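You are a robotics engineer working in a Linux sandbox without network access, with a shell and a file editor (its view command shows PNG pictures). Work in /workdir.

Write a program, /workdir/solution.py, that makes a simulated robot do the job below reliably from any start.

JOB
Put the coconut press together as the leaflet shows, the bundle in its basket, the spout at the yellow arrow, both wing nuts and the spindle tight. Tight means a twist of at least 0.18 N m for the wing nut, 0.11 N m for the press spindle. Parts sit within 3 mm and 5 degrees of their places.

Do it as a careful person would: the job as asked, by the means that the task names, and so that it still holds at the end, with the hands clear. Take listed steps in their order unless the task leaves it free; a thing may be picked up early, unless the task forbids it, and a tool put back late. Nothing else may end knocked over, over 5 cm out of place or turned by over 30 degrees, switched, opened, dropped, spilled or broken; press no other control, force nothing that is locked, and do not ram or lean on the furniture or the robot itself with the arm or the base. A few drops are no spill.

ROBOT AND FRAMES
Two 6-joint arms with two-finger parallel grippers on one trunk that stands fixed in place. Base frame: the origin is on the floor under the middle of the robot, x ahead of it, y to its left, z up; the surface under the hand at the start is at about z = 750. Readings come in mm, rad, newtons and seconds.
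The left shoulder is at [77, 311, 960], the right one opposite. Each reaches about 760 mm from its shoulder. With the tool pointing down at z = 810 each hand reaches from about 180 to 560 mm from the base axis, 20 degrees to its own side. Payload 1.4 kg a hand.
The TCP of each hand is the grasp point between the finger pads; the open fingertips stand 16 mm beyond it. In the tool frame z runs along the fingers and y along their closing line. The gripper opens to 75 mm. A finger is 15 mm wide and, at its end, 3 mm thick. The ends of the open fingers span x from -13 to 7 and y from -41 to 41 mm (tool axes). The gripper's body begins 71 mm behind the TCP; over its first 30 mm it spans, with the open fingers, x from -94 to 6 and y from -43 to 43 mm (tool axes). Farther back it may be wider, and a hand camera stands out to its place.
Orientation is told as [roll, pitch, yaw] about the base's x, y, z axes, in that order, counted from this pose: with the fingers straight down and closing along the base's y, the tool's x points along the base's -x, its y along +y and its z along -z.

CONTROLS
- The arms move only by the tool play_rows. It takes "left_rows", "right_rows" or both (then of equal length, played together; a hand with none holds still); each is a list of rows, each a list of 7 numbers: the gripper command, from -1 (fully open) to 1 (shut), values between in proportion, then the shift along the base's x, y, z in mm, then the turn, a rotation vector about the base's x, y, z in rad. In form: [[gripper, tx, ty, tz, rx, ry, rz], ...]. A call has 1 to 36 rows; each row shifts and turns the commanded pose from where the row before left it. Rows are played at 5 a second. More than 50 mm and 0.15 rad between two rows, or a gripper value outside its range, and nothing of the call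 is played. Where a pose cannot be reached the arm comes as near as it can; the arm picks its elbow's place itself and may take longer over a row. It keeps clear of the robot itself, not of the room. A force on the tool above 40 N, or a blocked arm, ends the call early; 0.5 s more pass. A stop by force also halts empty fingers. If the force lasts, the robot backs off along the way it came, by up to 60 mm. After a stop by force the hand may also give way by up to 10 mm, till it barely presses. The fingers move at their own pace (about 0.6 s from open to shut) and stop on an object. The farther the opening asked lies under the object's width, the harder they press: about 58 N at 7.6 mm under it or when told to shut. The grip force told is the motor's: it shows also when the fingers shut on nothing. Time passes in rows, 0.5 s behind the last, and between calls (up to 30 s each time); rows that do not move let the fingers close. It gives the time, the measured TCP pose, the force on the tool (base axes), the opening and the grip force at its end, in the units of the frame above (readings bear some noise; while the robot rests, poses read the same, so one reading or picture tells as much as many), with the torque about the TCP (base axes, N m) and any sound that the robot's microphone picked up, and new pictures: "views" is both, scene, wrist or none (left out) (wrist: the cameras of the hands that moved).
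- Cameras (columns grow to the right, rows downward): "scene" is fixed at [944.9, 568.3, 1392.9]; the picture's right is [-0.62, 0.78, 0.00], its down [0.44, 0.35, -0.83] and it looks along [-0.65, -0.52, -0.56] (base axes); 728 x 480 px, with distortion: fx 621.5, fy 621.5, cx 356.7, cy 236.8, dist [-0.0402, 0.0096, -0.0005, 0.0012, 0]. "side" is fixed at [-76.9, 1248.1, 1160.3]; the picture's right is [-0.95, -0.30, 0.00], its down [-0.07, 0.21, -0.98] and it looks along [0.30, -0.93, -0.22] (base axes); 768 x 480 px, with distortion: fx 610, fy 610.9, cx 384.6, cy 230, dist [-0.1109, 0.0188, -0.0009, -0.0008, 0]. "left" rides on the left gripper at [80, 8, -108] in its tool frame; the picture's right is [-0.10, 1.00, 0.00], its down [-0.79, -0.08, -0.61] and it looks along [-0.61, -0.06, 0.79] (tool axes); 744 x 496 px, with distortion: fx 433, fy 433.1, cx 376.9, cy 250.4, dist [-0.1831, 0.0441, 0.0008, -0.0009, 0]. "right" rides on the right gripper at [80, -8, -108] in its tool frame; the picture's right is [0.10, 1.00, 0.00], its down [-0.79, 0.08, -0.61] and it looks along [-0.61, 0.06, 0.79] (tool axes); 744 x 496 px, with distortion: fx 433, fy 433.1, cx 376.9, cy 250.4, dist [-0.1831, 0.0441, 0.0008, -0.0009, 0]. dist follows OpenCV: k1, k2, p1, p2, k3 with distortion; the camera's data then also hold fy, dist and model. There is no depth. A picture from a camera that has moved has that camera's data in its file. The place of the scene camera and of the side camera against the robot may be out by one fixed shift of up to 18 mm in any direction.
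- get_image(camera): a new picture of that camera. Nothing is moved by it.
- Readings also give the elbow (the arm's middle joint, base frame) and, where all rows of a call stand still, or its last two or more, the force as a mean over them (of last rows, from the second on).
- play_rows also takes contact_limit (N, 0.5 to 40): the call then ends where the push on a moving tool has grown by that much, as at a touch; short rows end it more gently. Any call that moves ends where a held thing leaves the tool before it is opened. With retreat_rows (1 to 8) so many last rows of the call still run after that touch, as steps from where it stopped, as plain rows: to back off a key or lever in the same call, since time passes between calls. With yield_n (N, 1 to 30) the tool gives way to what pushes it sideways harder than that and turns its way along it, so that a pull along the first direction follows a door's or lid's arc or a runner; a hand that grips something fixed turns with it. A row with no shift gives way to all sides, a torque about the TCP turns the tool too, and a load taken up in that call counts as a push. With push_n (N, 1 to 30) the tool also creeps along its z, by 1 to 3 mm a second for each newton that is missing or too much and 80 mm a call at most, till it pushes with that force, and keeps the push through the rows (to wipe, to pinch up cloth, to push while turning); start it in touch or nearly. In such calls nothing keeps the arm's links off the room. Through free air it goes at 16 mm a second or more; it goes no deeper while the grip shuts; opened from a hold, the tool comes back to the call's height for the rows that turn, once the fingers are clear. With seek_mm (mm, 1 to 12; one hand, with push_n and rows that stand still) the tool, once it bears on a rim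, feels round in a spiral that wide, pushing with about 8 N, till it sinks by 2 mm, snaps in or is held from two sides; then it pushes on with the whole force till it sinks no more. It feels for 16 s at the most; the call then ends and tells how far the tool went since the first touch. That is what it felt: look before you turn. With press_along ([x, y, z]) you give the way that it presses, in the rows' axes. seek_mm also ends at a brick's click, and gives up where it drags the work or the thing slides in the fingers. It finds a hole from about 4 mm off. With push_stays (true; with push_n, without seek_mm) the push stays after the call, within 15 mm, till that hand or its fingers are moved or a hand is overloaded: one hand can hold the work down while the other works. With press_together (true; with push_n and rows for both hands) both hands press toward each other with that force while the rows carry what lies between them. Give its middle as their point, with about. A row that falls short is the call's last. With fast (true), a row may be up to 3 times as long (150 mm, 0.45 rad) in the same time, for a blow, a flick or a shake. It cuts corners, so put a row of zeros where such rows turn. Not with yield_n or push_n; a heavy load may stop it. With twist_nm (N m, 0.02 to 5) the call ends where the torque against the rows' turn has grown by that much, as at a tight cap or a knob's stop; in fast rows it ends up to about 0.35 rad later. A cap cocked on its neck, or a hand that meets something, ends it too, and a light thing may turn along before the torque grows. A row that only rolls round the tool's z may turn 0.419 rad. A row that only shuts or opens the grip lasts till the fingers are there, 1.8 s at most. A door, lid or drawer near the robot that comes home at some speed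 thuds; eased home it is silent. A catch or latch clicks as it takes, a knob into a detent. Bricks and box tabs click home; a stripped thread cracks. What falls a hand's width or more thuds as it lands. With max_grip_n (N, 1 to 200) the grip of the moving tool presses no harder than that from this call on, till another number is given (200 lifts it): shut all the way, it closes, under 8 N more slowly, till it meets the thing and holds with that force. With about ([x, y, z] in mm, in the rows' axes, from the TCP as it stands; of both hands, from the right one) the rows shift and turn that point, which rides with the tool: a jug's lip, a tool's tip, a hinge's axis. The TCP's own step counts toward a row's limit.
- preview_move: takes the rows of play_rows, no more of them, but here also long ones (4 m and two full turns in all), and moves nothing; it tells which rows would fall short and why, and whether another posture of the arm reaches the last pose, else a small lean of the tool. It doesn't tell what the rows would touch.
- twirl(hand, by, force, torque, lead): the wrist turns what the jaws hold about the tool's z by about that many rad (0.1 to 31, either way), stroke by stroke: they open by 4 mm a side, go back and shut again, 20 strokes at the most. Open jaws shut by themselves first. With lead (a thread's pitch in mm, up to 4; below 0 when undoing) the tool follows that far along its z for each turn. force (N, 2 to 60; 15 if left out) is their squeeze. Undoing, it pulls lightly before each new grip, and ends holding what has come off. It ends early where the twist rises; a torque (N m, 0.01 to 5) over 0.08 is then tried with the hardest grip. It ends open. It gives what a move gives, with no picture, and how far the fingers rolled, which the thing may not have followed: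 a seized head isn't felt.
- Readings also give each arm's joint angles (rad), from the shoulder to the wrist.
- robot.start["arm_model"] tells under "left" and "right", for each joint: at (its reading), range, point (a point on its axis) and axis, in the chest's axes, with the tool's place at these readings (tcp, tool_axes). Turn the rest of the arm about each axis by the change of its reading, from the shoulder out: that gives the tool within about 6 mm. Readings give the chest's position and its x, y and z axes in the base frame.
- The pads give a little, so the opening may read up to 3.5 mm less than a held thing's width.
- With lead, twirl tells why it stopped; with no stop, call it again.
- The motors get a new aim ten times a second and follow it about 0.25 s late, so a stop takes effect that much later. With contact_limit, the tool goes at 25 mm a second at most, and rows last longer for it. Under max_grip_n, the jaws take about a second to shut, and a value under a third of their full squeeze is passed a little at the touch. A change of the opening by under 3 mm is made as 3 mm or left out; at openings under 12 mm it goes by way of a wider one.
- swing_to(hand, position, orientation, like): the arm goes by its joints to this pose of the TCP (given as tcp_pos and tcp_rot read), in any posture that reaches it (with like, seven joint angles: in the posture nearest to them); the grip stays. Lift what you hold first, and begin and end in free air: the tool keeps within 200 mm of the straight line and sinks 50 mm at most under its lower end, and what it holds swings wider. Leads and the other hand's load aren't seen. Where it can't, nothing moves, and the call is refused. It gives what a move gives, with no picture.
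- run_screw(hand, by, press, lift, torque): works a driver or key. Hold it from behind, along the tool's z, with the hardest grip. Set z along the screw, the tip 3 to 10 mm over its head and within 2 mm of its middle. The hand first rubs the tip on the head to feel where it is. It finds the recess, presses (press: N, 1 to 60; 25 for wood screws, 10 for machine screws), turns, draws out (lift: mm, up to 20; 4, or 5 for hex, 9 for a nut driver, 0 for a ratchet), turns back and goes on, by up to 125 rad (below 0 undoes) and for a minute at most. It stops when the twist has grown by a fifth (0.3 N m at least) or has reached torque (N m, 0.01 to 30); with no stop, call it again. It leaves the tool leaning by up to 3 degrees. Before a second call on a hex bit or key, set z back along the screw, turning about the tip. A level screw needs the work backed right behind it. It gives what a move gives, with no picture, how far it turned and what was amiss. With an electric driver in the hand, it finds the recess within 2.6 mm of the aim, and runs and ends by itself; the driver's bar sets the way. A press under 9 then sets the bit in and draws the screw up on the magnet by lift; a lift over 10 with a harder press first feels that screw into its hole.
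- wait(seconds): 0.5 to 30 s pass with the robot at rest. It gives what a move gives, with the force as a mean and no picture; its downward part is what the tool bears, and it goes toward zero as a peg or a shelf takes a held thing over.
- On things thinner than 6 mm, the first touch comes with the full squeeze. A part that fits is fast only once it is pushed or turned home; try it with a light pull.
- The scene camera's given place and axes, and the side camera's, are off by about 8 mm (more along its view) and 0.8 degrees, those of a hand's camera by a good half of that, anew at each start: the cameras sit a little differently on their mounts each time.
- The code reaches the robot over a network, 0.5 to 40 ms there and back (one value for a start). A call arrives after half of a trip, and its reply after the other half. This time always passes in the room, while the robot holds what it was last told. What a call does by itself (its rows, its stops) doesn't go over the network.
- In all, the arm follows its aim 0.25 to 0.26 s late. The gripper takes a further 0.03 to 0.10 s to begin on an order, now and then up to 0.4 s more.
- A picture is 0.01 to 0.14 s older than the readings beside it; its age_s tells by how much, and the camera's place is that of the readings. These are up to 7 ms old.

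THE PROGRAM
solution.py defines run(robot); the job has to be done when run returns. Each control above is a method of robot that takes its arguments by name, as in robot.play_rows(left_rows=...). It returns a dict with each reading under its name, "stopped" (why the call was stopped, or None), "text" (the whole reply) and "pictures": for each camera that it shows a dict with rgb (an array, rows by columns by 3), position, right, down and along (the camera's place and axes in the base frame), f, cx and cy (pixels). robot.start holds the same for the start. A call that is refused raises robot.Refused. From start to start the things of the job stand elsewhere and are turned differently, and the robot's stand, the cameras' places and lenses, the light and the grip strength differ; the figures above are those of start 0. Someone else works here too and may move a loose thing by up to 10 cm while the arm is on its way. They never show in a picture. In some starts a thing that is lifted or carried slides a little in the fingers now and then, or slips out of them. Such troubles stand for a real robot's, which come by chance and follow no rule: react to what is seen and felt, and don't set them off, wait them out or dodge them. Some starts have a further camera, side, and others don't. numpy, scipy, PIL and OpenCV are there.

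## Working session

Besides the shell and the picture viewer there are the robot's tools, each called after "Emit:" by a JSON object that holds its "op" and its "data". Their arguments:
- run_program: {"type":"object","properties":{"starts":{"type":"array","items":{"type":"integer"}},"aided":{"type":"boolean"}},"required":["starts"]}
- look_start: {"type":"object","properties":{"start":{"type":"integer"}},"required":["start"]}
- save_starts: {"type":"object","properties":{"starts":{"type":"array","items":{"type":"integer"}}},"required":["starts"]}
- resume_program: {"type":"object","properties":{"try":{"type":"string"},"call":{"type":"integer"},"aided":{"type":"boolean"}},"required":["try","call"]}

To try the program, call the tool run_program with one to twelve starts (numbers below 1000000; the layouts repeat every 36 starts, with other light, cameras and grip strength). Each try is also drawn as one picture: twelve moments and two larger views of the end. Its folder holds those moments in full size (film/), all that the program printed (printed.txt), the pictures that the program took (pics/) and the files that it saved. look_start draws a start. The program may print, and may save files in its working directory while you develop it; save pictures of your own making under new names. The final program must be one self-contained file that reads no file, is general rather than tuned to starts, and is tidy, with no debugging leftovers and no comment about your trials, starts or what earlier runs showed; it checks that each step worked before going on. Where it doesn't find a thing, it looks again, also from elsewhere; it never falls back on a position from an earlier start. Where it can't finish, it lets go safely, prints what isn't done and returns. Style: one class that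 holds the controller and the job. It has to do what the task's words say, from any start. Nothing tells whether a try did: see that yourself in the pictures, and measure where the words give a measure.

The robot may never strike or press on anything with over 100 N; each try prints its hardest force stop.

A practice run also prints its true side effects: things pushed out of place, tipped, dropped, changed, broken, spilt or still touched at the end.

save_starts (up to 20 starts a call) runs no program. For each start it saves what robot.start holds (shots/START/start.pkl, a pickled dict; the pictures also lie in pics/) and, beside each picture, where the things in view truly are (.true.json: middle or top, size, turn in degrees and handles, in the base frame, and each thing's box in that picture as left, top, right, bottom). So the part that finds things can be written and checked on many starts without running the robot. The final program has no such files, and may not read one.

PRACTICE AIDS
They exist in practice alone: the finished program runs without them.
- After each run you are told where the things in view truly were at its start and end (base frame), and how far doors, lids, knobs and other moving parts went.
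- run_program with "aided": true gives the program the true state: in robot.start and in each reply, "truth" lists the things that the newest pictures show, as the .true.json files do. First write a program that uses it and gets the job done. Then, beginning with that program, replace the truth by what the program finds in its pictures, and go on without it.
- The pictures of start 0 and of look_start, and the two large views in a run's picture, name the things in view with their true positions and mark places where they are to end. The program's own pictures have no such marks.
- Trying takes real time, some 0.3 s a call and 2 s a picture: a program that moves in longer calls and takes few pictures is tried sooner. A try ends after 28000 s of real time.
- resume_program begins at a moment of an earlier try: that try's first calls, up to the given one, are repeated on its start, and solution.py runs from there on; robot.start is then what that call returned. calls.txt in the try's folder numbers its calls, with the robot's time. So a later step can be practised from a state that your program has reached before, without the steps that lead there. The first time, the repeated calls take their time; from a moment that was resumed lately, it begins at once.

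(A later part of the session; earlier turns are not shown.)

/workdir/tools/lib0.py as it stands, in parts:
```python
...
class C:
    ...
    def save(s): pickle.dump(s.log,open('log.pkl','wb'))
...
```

Emit:
{"op": "run_program", "data": {"starts": [132,133,134,135,136,137,138,139,140,141,142,143]}}

```text
start 132: the program ran to its end; ended at 1176 s after 668 calls; force stops 0; side effects: none; picture: runs/041_start132/film.png
truly, at the start (base frame, mm): press base middle [359.0, -78.0, 830.0], turned 97.0 degrees; spouted drip pan middle [419.0, 157.0, 770.0], turned -176.0 degrees; punched press basket middle [246.0, 187.0, 795.0], turned 104.0 degrees; grated coconut bundle middle [341.0, 382.0, 782.0], turned 46.0 degrees; pressing plate middle [478.0, 327.0, 783.0], turned 101.0 degrees; spacer tube middle [438.0, -297.0, 815.0], turned -87.0 degrees; spacer tube middle [440.0, -357.0, 815.0], turned -87.0 degrees; cross beam middle [385.0, -462.0, 770.0], turned -82.0 degrees; wing nut middle [293.0, -321.0, 770.0], turned 20.0 degrees; wing nut middle [254.0, -391.0, 770.0], turned 139.0 degrees; press spindle middle [479.0, -505.0, 769.0], turned 87.0 degrees; coconut press parts board middle [352.0, -386.0, 769.0], turned -87.0 degrees; coconut press parts board middle [367.0, 237.0, 754.0], turned -90.0 degrees; coconut press leaflet middle [685.0, -87.0, 883.0], turned -83.0 degrees
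truly, at the end (base frame, mm): press base middle [359.0, -78.0, 830.0], turned 97.0 degrees; spouted drip pan middle [372.0, -77.0, 777.0], turned 98.0 degrees; punched press basket middle [359.0, -77.0, 806.0], turned 130.0 degrees; grated coconut bundle middle [360.0, -78.0, 800.0], turned -73.0 degrees; pressing plate middle [359.0, -78.0, 851.0], turned 61.0 degrees; spacer tube middle [349.0, 7.0, 822.0], turned -132.0 degrees; spacer tube middle [369.0, -162.0, 822.0], turned -156.0 degrees; cross beam middle [360.0, -77.0, 891.0], turned 97.0 degrees; wing nut middle [349.0, 7.0, 909.0], turned 138.0 degrees; wing nut middle [370.0, -162.0, 909.0], turned -74.0 degrees; press spindle middle [360.0, -77.0, 919.0], turned 157.0 degrees; coconut press parts board middle [352.0, -386.0, 769.0], turned -87.0 degrees; coconut press parts board middle [367.0, 237.0, 754.0], turned -90.0 degrees
The press is together and tight.

start 133: the program ran to its end; ended at 1497 s after 844 calls; force stops 0; side effects: none; picture: runs/041_start133/film.png
truly, at the start (base frame, mm): press base middle [400.0, 4.0, 830.0], turned 21.0 degrees; spouted drip pan middle [461.0, 281.0, 770.0], turned -161.0 degrees; punched press basket middle [309.0, 257.0, 795.0], turned -91.0 degrees; grated coconut bundle middle [231.0, 362.0, 782.0], turned -94.0 degrees; pressing plate middle [413.0, 402.0, 783.0], turned -91.0 degrees; spacer tube middle [451.0, -186.0, 815.0], turned -89.0 degrees; spacer tube middle [452.0, -246.0, 815.0], turned -89.0 degrees; cross beam middle [327.0, -407.0, 770.0], turned -177.0 degrees; wing nut middle [308.0, -210.0, 770.0], turned 29.0 degrees; wing nut middle [364.0, -278.0, 770.0], turned 133.0 degrees; press spindle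 middle [496.0, -285.0, 768.0], turned 91.0 degrees; coconut press parts board middle [396.0, 320.0, 754.0], turned -91.0 degrees; coconut press parts board middle [362.0, -272.0, 769.0], turned -89.0 degrees; coconut press leaflet middle [694.0, 39.0, 883.0], turned -90.0 degrees
truly, at the end (base frame, mm): press base middle [400.0, 4.0, 830.0], turned 21.0 degrees; spouted drip pan middle [406.0, -7.0, 777.0], turned 22.0 degrees; punched press basket middle [400.0, 4.0, 806.0], turned -46.0 degrees; grated coconut bundle middle [399.0, 4.0, 800.0], turned 34.0 degrees; pressing plate middle [401.0, 4.0, 851.0], turned -86.0 degrees; spacer tube middle [322.0, -26.0, 822.0], turned -142.0 degrees; spacer tube middle [480.0, 36.0, 822.0], turned -58.0 degrees; cross beam middle [400.0, 4.0, 891.0], turned -159.0 degrees; wing nut middle [321.0, -26.0, 909.0], turned -57.0 degrees; wing nut middle [480.0, 35.0, 909.0], turned 149.0 degrees; press spindle middle [400.0, 4.0, 919.0], turned 110.0 degrees; coconut press parts board middle [396.0, 320.0, 754.0], turned -91.0 degrees; coconut press parts board middle [362.0, -272.0, 769.0], turned -89.0 degrees
The press is together and tight.

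start 134: the program ran to its end; ended at 1403 s after 813 calls; force stops 0; side effects: none; picture: runs/041_start134/film.png
truly, at the start (base frame, mm): press base middle [358.0, 44.0, 830.0], turned -173.0 degrees; spouted drip pan middle [438.0, 300.0, 770.0], turned 54.0 degrees; punched press basket middle [241.0, 298.0, 795.0], turned 175.0 degrees; grated coconut bundle middle [233.0, 447.0, 784.0], turned 174.0 degrees; pressing plate middle [426.0, 461.0, 783.0], turned 9.0 degrees; spacer tube middle [471.0, -169.0, 815.0], turned -86.0 degrees; spacer tube middle [475.0, -229.0, 815.0], turned -86.0 degrees; cross beam middle [329.0, -223.0, 770.0], turned -108.0 degrees; wing nut middle [201.0, -245.0, 759.0], turned 102.0 degrees; wing nut middle [292.0, -393.0, 770.0], turned 59.0 degrees; press spindle middle [508.0, -384.0, 767.0], turned -123.0 degrees; coconut press parts board middle [375.0, 337.0, 754.0], turned -90.0 degrees; coconut press parts board middle [387.0, -260.0, 769.0], turned -86.0 degrees
truly, at the end (base frame, mm): press base middle [358.0, 44.0, 830.0], turned -173.0 degrees; spouted drip pan middle [357.0, 57.0, 777.0], turned -173.0 degrees; punched press basket middle [358.0, 44.0, 806.0], turned -142.0 degrees; grated coconut bundle middle [357.0, 44.0, 800.0], turned 120.0 degrees; pressing plate middle [359.0, 44.0, 851.0], turned -141.0 degrees; spacer tube middle [274.0, 33.0, 822.0], turned -77.0 degrees; spacer tube middle [443.0, 55.0, 822.0], turned 16.0 degrees; cross beam middle [359.0, 43.0, 891.0], turned 7.0 degrees; wing nut middle [443.0, 54.0, 909.0], turned -166.0 degrees; wing nut middle [274.0, 33.0, 909.0], turned 49.0 degrees; press spindle middle [359.0, 43.0, 919.0], turned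 67.0 degrees; coconut press parts board middle [375.0, 337.0, 754.0], turned -90.0 degrees; coconut press parts board middle [387.0, -260.0, 769.0], turned -86.0 degrees
The press is together and tight.

start 135: the program ran to its end; ended at 1516 s after 869 calls; force stops 0; side effects: none; picture: runs/041_start135/film.png
truly, at the start (base frame, mm): press base middle [416.0, 46.0, 830.0], turned -93.0 degrees; spouted drip pan middle [500.0, 257.0, 770.0], turned 177.0 degrees; punched press basket middle [244.0, 257.0, 795.0], turned 1.0 degrees; grated coconut bundle middle [204.0, 461.0, 781.0], turned 178.0 degrees; pressing plate middle [435.0, 465.0, 783.0], turned -8.0 degrees; spacer tube middle [443.0, -173.0, 815.0], turned -79.0 degrees; spacer tube middle [455.0, -232.0, 815.0], turned -79.0 degrees; cross beam middle [352.0, -209.0, 770.0], turned -71.0 degrees; wing nut middle [230.0, -340.0, 770.0], turned -79.0 degrees; wing nut middle [297.0, -400.0, 770.0], turned -71.0 degrees; press spindle middle [523.0, -346.0, 769.0], turned -4.0 degrees; coconut press parts board middle [368.0, 355.0, 754.0], turned -94.0 degrees; coconut press parts board middle [371.0, -274.0, 769.0], turned -79.0 degrees
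truly, at the end (base frame, mm): press base middle [416.0, 43.0, 830.0], turned -92.0 degrees; spouted drip pan middle [405.0, 43.0, 777.0], turned -92.0 degrees; punched press basket middle [417.0, 43.0, 806.0], turned -134.0 degrees; grated coconut bundle middle [417.0, 42.0, 800.0], turned 167.0 degrees; pressing plate middle [417.0, 42.0, 851.0], turned 118.0 degrees; spacer tube middle [420.0, 127.0, 822.0], turned -28.0 degrees; spacer tube middle [413.0, -42.0, 822.0], turned -145.0 degrees; cross beam middle [417.0, 43.0, 891.0], turned -92.0 degrees; wing nut middle [413.0, -42.0, 909.0], turned -114.0 degrees; wing nut middle [419.0, 127.0, 909.0], turned 5.0 degrees; press spindle middle [417.0, 43.0, 919.0], turned 58.0 degrees; coconut press parts board middle [368.0, 355.0, 754.0], turned -94.0 degrees; coconut press parts board middle [371.0, -274.0, 769.0], turned -79.0 degrees
The press is together and tight.

start 136: the program ran to its end; ended at 1440 s after 844 calls; force stops 0; side effects: none; picture: runs/041_start136/film.png
truly, at the start (base frame, mm): press base middle [439.0, 23.0, 830.0], turned -24.0 degrees; spouted drip pan middle [525.0, 293.0, 770.0], turned -159.0 degrees; punched press basket middle [375.0, 265.0, 795.0], turned -89.0 degrees; grated coconut bundle middle [350.0, 360.0, 784.0], turned -86.0 degrees; pressing plate middle [326.0, 478.0, 782.0], turned -67.0 degrees; spacer tube middle [490.0, -160.0, 815.0], turned -90.0 degrees; spacer tube middle [490.0, -220.0, 815.0], turned -90.0 degrees; cross beam middle [385.0, -244.0, 770.0], turned -90.0 degrees; wing nut middle [436.0, -217.0, 770.0], turned -88.0 degrees; wing nut middle [262.0, -342.0, 770.0], turned -75.0 degrees; press spindle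 middle [542.0, -273.0, 768.0], turned 107.0 degrees; coconut press parts board middle [459.0, 331.0, 754.0], turned -89.0 degrees; coconut press parts board middle [400.0, -244.0, 769.0], turned -90.0 degrees
truly, at the end (base frame, mm): press base middle [439.0, 23.0, 830.0], turned -24.0 degrees; spouted drip pan middle [434.0, 11.0, 777.0], turned -24.0 degrees; punched press basket middle [439.0, 23.0, 806.0], turned -123.0 degrees; grated coconut bundle middle [438.0, 22.0, 800.0], turned -62.0 degrees; pressing plate middle [439.0, 23.0, 851.0], turned -143.0 degrees; spacer tube middle [362.0, 57.0, 822.0], turned -174.0 degrees; spacer tube middle [517.0, -11.0, 822.0], turned -158.0 degrees; cross beam middle [439.0, 22.0, 891.0], turned -24.0 degrees; wing nut middle [517.0, -12.0, 909.0], turned -112.0 degrees; wing nut middle [361.0, 57.0, 909.0], turned -14.0 degrees; press spindle middle [439.0, 22.0, 919.0], turned 96.0 degrees; coconut press parts board middle [459.0, 331.0, 754.0], turned -89.0 degrees; coconut press parts board middle [400.0, -244.0, 769.0], turned -90.0 degrees
The press is together and tight.

start 137: the program ran to its end; ended at 1388 s after 827 calls; force stops 0; side effects: none; picture: runs/041_start137/film.png
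truly, at the start (base frame, mm): press base middle [394.0, 10.0, 830.0], turned -170.0 degrees; spouted drip pan middle [532.0, 247.0, 770.0], turned -158.0 degrees; punched press basket middle [358.0, 221.0, 795.0], turned -103.0 degrees; grated coconut bundle middle [316.0, 399.0, 784.0], turned 75.0 degrees; pressing plate middle [478.0, 366.0, 783.0], turned -88.0 degrees; spacer tube middle [544.0, -177.0, 815.0], turned -95.0 degrees; spacer tube middle [538.0, -236.0, 815.0], turned -95.0 degrees; cross beam middle [434.0, -320.0, 770.0], turned -112.0 degrees; wing nut middle [316.0, -244.0, 770.0], turned -141.0 degrees; wing nut middle [339.0, -372.0, 770.0], turned -133.0 degrees; press spindle middle [539.0, -300.0, 769.0], turned 53.0 degrees; coconut press parts board middle [465.0, 283.0, 754.0], turned -88.0 degrees; coconut press parts board middle [447.0, -254.0, 769.0], turned -95.0 degrees
truly, at the end (base frame, mm): press base middle [394.0, 10.0, 830.0], turned -170.0 degrees; spouted drip pan middle [392.0, 21.0, 777.0], turned -170.0 degrees; punched press basket middle [395.0, 9.0, 806.0], turned -84.0 degrees; grated coconut bundle middle [394.0, 9.0, 800.0], turned 65.0 degrees; pressing plate middle [394.0, 9.0, 851.0], turned -123.0 degrees; spacer tube middle [478.0, 24.0, 822.0], turned -134.0 degrees; spacer tube middle [311.0, -5.0, 822.0], turned -140.0 degrees; cross beam middle [394.0, 10.0, 891.0], turned -170.0 degrees; wing nut middle [310.0, -5.0, 909.0], turned 50.0 degrees; wing nut middle [478.0, 24.0, 909.0], turned -104.0 degrees; press spindle middle [394.0, 10.0, 919.0], turned 100.0 degrees; coconut press parts board middle [465.0, 283.0, 754.0], turned -88.0 degrees; coconut press parts board middle [447.0, -254.0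, 769.0], turned -95.0 degrees
The press is together and tight.

start 138: the program ran to its end; ended at 1511 s after 863 calls; force stops 0; side effects: none; picture: runs/041_start138/film.png
truly, at the start (base frame, mm): press base middle [430.0, -62.0, 830.0], turned -59.0 degrees; spouted drip pan middle [435.0, 183.0, 770.0], turned -162.0 degrees; punched press basket middle [243.0, 217.0, 795.0], turned -47.0 degrees; grated coconut bundle middle [226.0, 338.0, 784.0], turned -5.0 degrees; pressing plate middle [385.0, 348.0, 783.0], turned 1.0 degrees; spacer tube middle [450.0, -276.0, 815.0], turned -91.0 degrees; spacer tube middle [449.0, -336.0, 815.0], turned -91.0 degrees; cross beam middle [343.0, -359.0, 770.0], turned -91.0 degrees; wing nut middle [256.0, -264.0, 770.0], turned 17.0 degrees; wing nut middle [398.0, -415.0, 770.0], turned -134.0 degrees; press spindle middle [540.0, -315.0, 765.0], turned -57.0 degrees; coconut press parts board middle [370.0, 223.0, 754.0], turned -92.0 degrees; coconut press parts board middle [358.0, -359.0, 769.0], turned -91.0 degrees; coconut press leaflet middle [685.0, -35.0, 883.0], turned -85.0 degrees
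truly, at the end (base frame, mm): press base middle [430.0, -62.0, 830.0], turned -59.0 degrees; spouted drip pan middle [420.0, -69.0, 777.0], turned -58.0 degrees; punched press basket middle [430.0, -61.0, 806.0], turned 150.0 degrees; grated coconut bundle middle [430.0, -61.0, 800.0], turned 83.0 degrees; pressing plate middle [428.0, -61.0, 851.0], turned 75.0 degrees; spacer tube middle [474.0, -134.0, 822.0], turned -153.0 degrees; spacer tube middle [386.0, 11.0, 822.0], turned -141.0 degrees; cross beam middle [429.0, -61.0, 891.0], turned -59.0 degrees; wing nut middle [386.0, 11.0, 909.0], turned 71.0 degrees; wing nut middle [474.0, -134.0, 909.0], turned -110.0 degrees; press spindle middle [429.0, -61.0, 919.0], turned 62.0 degrees; coconut press parts board middle [358.0, -359.0, 769.0], turned -91.0 degrees; coconut press parts board middle [370.0, 223.0, 754.0], turned -92.0 degrees
The press is together and tight.

start 139: the program ran to its end; ended at 1617 s after 910 calls; force stops 0; side effects: none; picture: runs/041_start139/film.png
truly, at the start (base frame, mm): press base middle [561.0, -71.0, 830.0], turned 9.0 degrees; spouted drip pan middle [540.0, 180.0, 770.0], turned 111.0 degrees; punched press basket middle [377.0, 87.0, 794.0], turned 4.0 degrees; grated coconut bundle middle [361.0, 287.0, 784.0], turned 119.0 degrees; pressing plate middle [537.0, 387.0, 782.0], turned -143.0 degrees; spacer tube middle [549.0, -306.0, 815.0], turned -77.0 degrees; spacer tube middle [563.0, -364.0, 815.0], turned -77.0 degrees; cross beam middle [452.0, -351.0, 770.0], turned -101.0 degrees; wing nut middle [358.0, -428.0, 770.0], turned -75.0 degrees; wing nut middle [428.0, -503.0, 770.0], turned -8.0 degrees; press spindle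 middle [615.0, -476.0, 769.0], turned 8.0 degrees; coconut press parts board middle [475.0, 237.0, 754.0], turned -90.0 degrees; coconut press parts board middle [481.0, -409.0, 769.0], turned -77.0 degrees
truly, at the end (base frame, mm): press base middle [493.0, -80.0, 830.0], turned 12.0 degrees; spouted drip pan middle [496.0, -94.0, 777.0], turned 10.0 degrees; punched press basket middle [494.0, -81.0, 806.0], turned 61.0 degrees; grated coconut bundle middle [494.0, -81.0, 800.0], turned 167.0 degrees; pressing plate middle [493.0, -80.0, 851.0], turned -153.0 degrees; spacer tube middle [577.0, -62.0, 822.0], turned -103.0 degrees; spacer tube middle [411.0, -97.0, 822.0], turned 10.0 degrees; cross beam middle [493.0, -80.0, 891.0], turned -168.0 degrees; wing nut middle [576.0, -62.0, 909.0], turned -101.0 degrees; wing nut middle [410.0, -98.0, 909.0], turned 83.0 degrees; press spindle middle [493.0, -80.0, 919.0], turned 72.0 degrees; coconut press parts board middle [481.0, -409.0, 769.0], turned -77.0 degrees; coconut press parts board middle [475.0, 237.0, 754.0], turned -90.0 degrees
The press is together and tight.

start 140: the program ran to its end; ended at 1490 s after 866 calls; force stops 0; side effects: none; picture: runs/041_start140/film.png
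truly, at the start (base frame, mm): press base middle [568.0, -3.0, 830.0], turned -1.0 degrees; spouted drip pan middle [568.0, 260.0, 770.0], turned -55.0 degrees; punched press basket middle [360.0, 194.0, 794.0], turned 134.0 degrees; grated coconut bundle middle [337.0, 453.0, 784.0], turned 69.0 degrees; pressing plate middle [490.0, 419.0, 783.0], turned -90.0 degrees; spacer tube middle [565.0, -177.0, 815.0], turned -90.0 degrees; spacer tube middle [565.0, -237.0, 815.0], turned -90.0 degrees; cross beam middle [636.0, -307.0, 769.0], turned -81.0 degrees; wing nut middle [292.0, -126.0, 760.0], turned -84.0 degrees; wing nut middle [407.0, -311.0, 770.0], turned 0.0 degrees; press spindle middle [535.0, -346.0, 769.0], turned -166.0 degrees; coconut press parts board middle [475.0, 337.0, 754.0], turned -90.0 degrees; coconut press parts board middle [475.0, -262.0, 769.0], turned -90.0 degrees
truly, at the end (base frame, mm): press base middle [474.0, -9.0, 830.0], turned -8.0 degrees; spouted drip pan middle [472.0, -21.0, 777.0], turned -8.0 degrees; punched press basket middle [473.0, -9.0, 806.0], turned -111.0 degrees; grated coconut bundle middle [472.0, -10.0, 800.0], turned 76.0 degrees; pressing plate middle [475.0, -8.0, 851.0], turned 163.0 degrees; spacer tube middle [559.0, -21.0, 822.0], turned -115.0 degrees; spacer tube middle [391.0, 3.0, 822.0], turned -108.0 degrees; cross beam middle [475.0, -9.0, 891.0], turned -8.0 degrees; wing nut middle [390.0, 3.0, 909.0], turned 62.0 degrees; wing nut middle [558.0, -22.0, 909.0], turned 89.0 degrees; press spindle middle [475.0, -9.0, 919.0], turned 172.0 degrees; coconut press parts board middle [475.0, 337.0, 754.0], turned -90.0 degrees; coconut press parts board middle [475.0, -262.0, 769.0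], turned -90.0 degrees
The press is together and tight.

start 141: the program ran to its end; ended at 1488 s after 868 calls; force stops 0; side effects: none; picture: runs/041_start141/film.png
truly, at the start (base frame, mm): press base middle [442.0, -59.0, 830.0], turned 125.0 degrees; spouted drip pan middle [533.0, 230.0, 770.0], turned -159.0 degrees; punched press basket middle [347.0, 185.0, 795.0], turned -166.0 degrees; grated coconut bundle middle [352.0, 347.0, 784.0], turned 105.0 degrees; pressing plate middle [479.0, 349.0, 783.0], turned -89.0 degrees; spacer tube middle [568.0, -291.0, 815.0], turned -96.0 degrees; spacer tube middle [561.0, -350.0, 815.0], turned -96.0 degrees; cross beam middle [595.0, -498.0, 770.0], turned 23.0 degrees; wing nut middle [362.0, -231.0, 770.0], turned 108.0 degrees; wing nut middle [334.0, -372.0, 770.0], turned -134.0 degrees; press spindle middle [620.0, -359.0, 767.0], turned -95.0 degrees; coconut press parts board middle [466.0, 266.0, 754.0], turned -89.0 degrees; coconut press parts board middle [469.0, -365.0, 769.0], turned -96.0 degrees
truly, at the end (base frame, mm): press base middle [442.0, -59.0, 830.0], turned 125.0 degrees; spouted drip pan middle [453.0, -53.0, 777.0], turned 124.0 degrees; punched press basket middle [442.0, -59.0, 806.0], turned -104.0 degrees; grated coconut bundle middle [443.0, -58.0, 800.0], turned 87.0 degrees; pressing plate middle [442.0, -59.0, 851.0], turned -87.0 degrees; spacer tube middle [491.0, -129.0, 822.0], turned -165.0 degrees; spacer tube middle [394.0, 11.0, 822.0], turned -160.0 degrees; cross beam middle [443.0, -60.0, 891.0], turned -56.0 degrees; wing nut middle [394.0, 11.0, 909.0], turned 163.0 degrees; wing nut middle [490.0, -129.0, 909.0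], turned 163.0 degrees; press spindle middle [443.0, -60.0, 919.0], turned -175.0 degrees; coconut press parts board middle [469.0, -365.0, 769.0], turned -96.0 degrees; coconut press parts board middle [466.0, 266.0, 754.0], turned -89.0 degrees
The press is together and tight.

start 142: the program ran to its end; ended at 1622 s after 973 calls; force stops 0; side effects: none; picture: runs/041_start142/film.png
truly, at the start (base frame, mm): press base middle [507.0, 9.0, 830.0], turned 80.0 degrees; spouted drip pan middle [537.0, 254.0, 770.0], turned 75.0 degrees; punched press basket middle [311.0, 275.0, 795.0], turned 13.0 degrees; grated coconut bundle middle [333.0, 478.0, 782.0], turned 155.0 degrees; pressing plate middle [497.0, 447.0, 783.0], turned 58.0 degrees; spacer tube middle [514.0, -186.0, 815.0], turned -84.0 degrees; spacer tube middle [520.0, -245.0, 815.0], turned -84.0 degrees; cross beam middle [553.0, -407.0, 770.0], turned 56.0 degrees; wing nut middle [292.0, -132.0, 759.0], turned -170.0 degrees; wing nut middle [287.0, -326.0, 770.0], turned 2.0 degrees; press spindle middle [477.0, -239.0, 769.0], turned 6.0 degrees; coconut press parts board middle [437.0, 334.0, 754.0], turned -88.0 degrees; coconut press parts board middle [434.0, -280.0, 769.0], turned -84.0 degrees
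truly, at the end (base frame, mm): press base middle [508.0, 9.0, 830.0], turned 80.0 degrees; spouted drip pan middle [520.0, 7.0, 777.0], turned 80.0 degrees; punched press basket middle [507.0, 9.0, 806.0], turned -138.0 degrees; grated coconut bundle middle [507.0, 10.0, 800.0], turned 31.0 degrees; pressing plate middle [507.0, 11.0, 851.0], turned 71.0 degrees; spacer tube middle [523.0, 93.0, 822.0], turned -23.0 degrees; spacer tube middle [494.0, -75.0, 822.0], turned -120.0 degrees; cross beam middle [508.0, 9.0, 891.0], turned 80.0 degrees; wing nut middle [493.0, -75.0, 909.0], turned 61.0 degrees; wing nut middle [522.0, 93.0, 909.0], turned -31.0 degrees; press spindle middle [508.0, 9.0, 919.0], turned 110.0 degrees; coconut press parts board middle [437.0, 334.0, 754.0], turned -88.0 degrees; coconut press parts board middle [434.0, -279.0, 769.0], turned -84.0 degrees
The press is together and tight.

start 143: the program ran to its end; ended at 1384 s after 826 calls; force stops 0; side effects: none; picture: runs/041_start143/film.png
truly, at the start (base frame, mm): press base middle [400.0, -37.0, 830.0], turned 165.0 degrees; spouted drip pan middle [506.0, 196.0, 770.0], turned -165.0 degrees; punched press basket middle [316.0, 186.0, 795.0], turned 157.0 degrees; grated coconut bundle middle [361.0, 352.0, 784.0], turned 55.0 degrees; pressing plate middle [467.0, 321.0, 783.0], turned -95.0 degrees; spacer tube middle [502.0, -235.0, 815.0], turned -94.0 degrees; spacer tube middle [498.0, -295.0, 815.0], turned -94.0 degrees; cross beam middle [391.0, -312.0, 770.0], turned -94.0 degrees; wing nut middle [298.0, -304.0, 770.0], turned 50.0 degrees; wing nut middle [295.0, -449.0, 766.0], turned -66.0 degrees; press spindle middle [559.0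, -330.0, 767.0], turned -30.0 degrees; coconut press parts board middle [444.0, 241.0, 754.0], turned -95.0 degrees; coconut press parts board middle [406.0, -313.0, 769.0], turned -94.0 degrees
truly, at the end (base frame, mm): press base middle [400.0, -38.0, 830.0], turned 165.0 degrees; spouted drip pan middle [404.0, -25.0, 777.0], turned 165.0 degrees; punched press basket middle [401.0, -37.0, 806.0], turned 97.0 degrees; grated coconut bundle middle [402.0, -35.0, 800.0], turned 25.0 degrees; pressing plate middle [401.0, -38.0, 851.0], turned -101.0 degrees; spacer tube middle [318.0, -16.0, 822.0], turned -124.0 degrees; spacer tube middle [483.0, -59.0, 822.0], turned -134.0 degrees; cross beam middle [400.0, -38.0, 891.0], turned 165.0 degrees; wing nut middle [318.0, -16.0, 909.0], turned 25.0 degrees; wing nut middle [482.0, -59.0, 909.0], turned -6.0 degrees; press spindle middle [400.0, -38.0, 919.0], turned -164.0 degrees; coconut press parts board middle [406.0, -313.0, 769.0], turned -94.0 degrees; coconut press parts board middle [444.0, 241.0, 754.0], turned -95.0 degrees
The press is together and tight.
```

```bash
cd /workdir; md5sum solution.py; wc -l solution.py; ls; ls -d runs/* 2>/dev/null | tail -5; ls -dt */ | head
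```

```text
ada7b95797eb4f9dbcfd427c7cb49f11  solution.py
1925 solution.py
pics
runs
shots
solution.py
src
start0
tmp
tools
runs/041_start139
runs/041_start140
runs/041_start141
runs/041_start142
runs/041_start143
runs/
tmp/
tools/
src/
shots/
pics/
start0/
```

```bash
cd /workdir; ls runs/041_start143 runs/041_start143/film; cat runs/041_start143/printed.txt; python3 - <<'E'
from PIL import Image
import glob
ims=[]
for s in range(132,144):
    f=sorted(glob.glob(f'runs/041_start{s}/film/*.png'))
    a=[x for x in f if '/00_' in x][0]; b=[x for x in f if '/11_' in x][0]
    ims.append((Image.open(a).convert('RGB'),Image.open(b).convert('RGB')))
w,h=ims[0][0].size
print(w,h)
W,H=480,int(480*h/w)
out=Image.new('RGB',(W*4,H*6))
for i,(a,b) in enumerate(ims):
    out.paste(a.resize((W,H)),((i%2)*2*W,(i//2)*H)); out.paste(b.resize((W,H)),((i%2)*2*W+W,(i//2)*H))
out.save('tmp/run041_before_after.png')
E
```

```text
runs/041_start143:
calls.txt
film
film.png
pics
printed.txt
solution.py

runs/041_start143/film:
00_0s.png
01_45s.png
02_98s.png
03_151s.png
04_220s.png
05_309s.png
06_482s.png
07_667s.png
08_820s.png
09_959s.png
10_1186s.png
11_1384s.png
The press is together and tight.
640 400
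```

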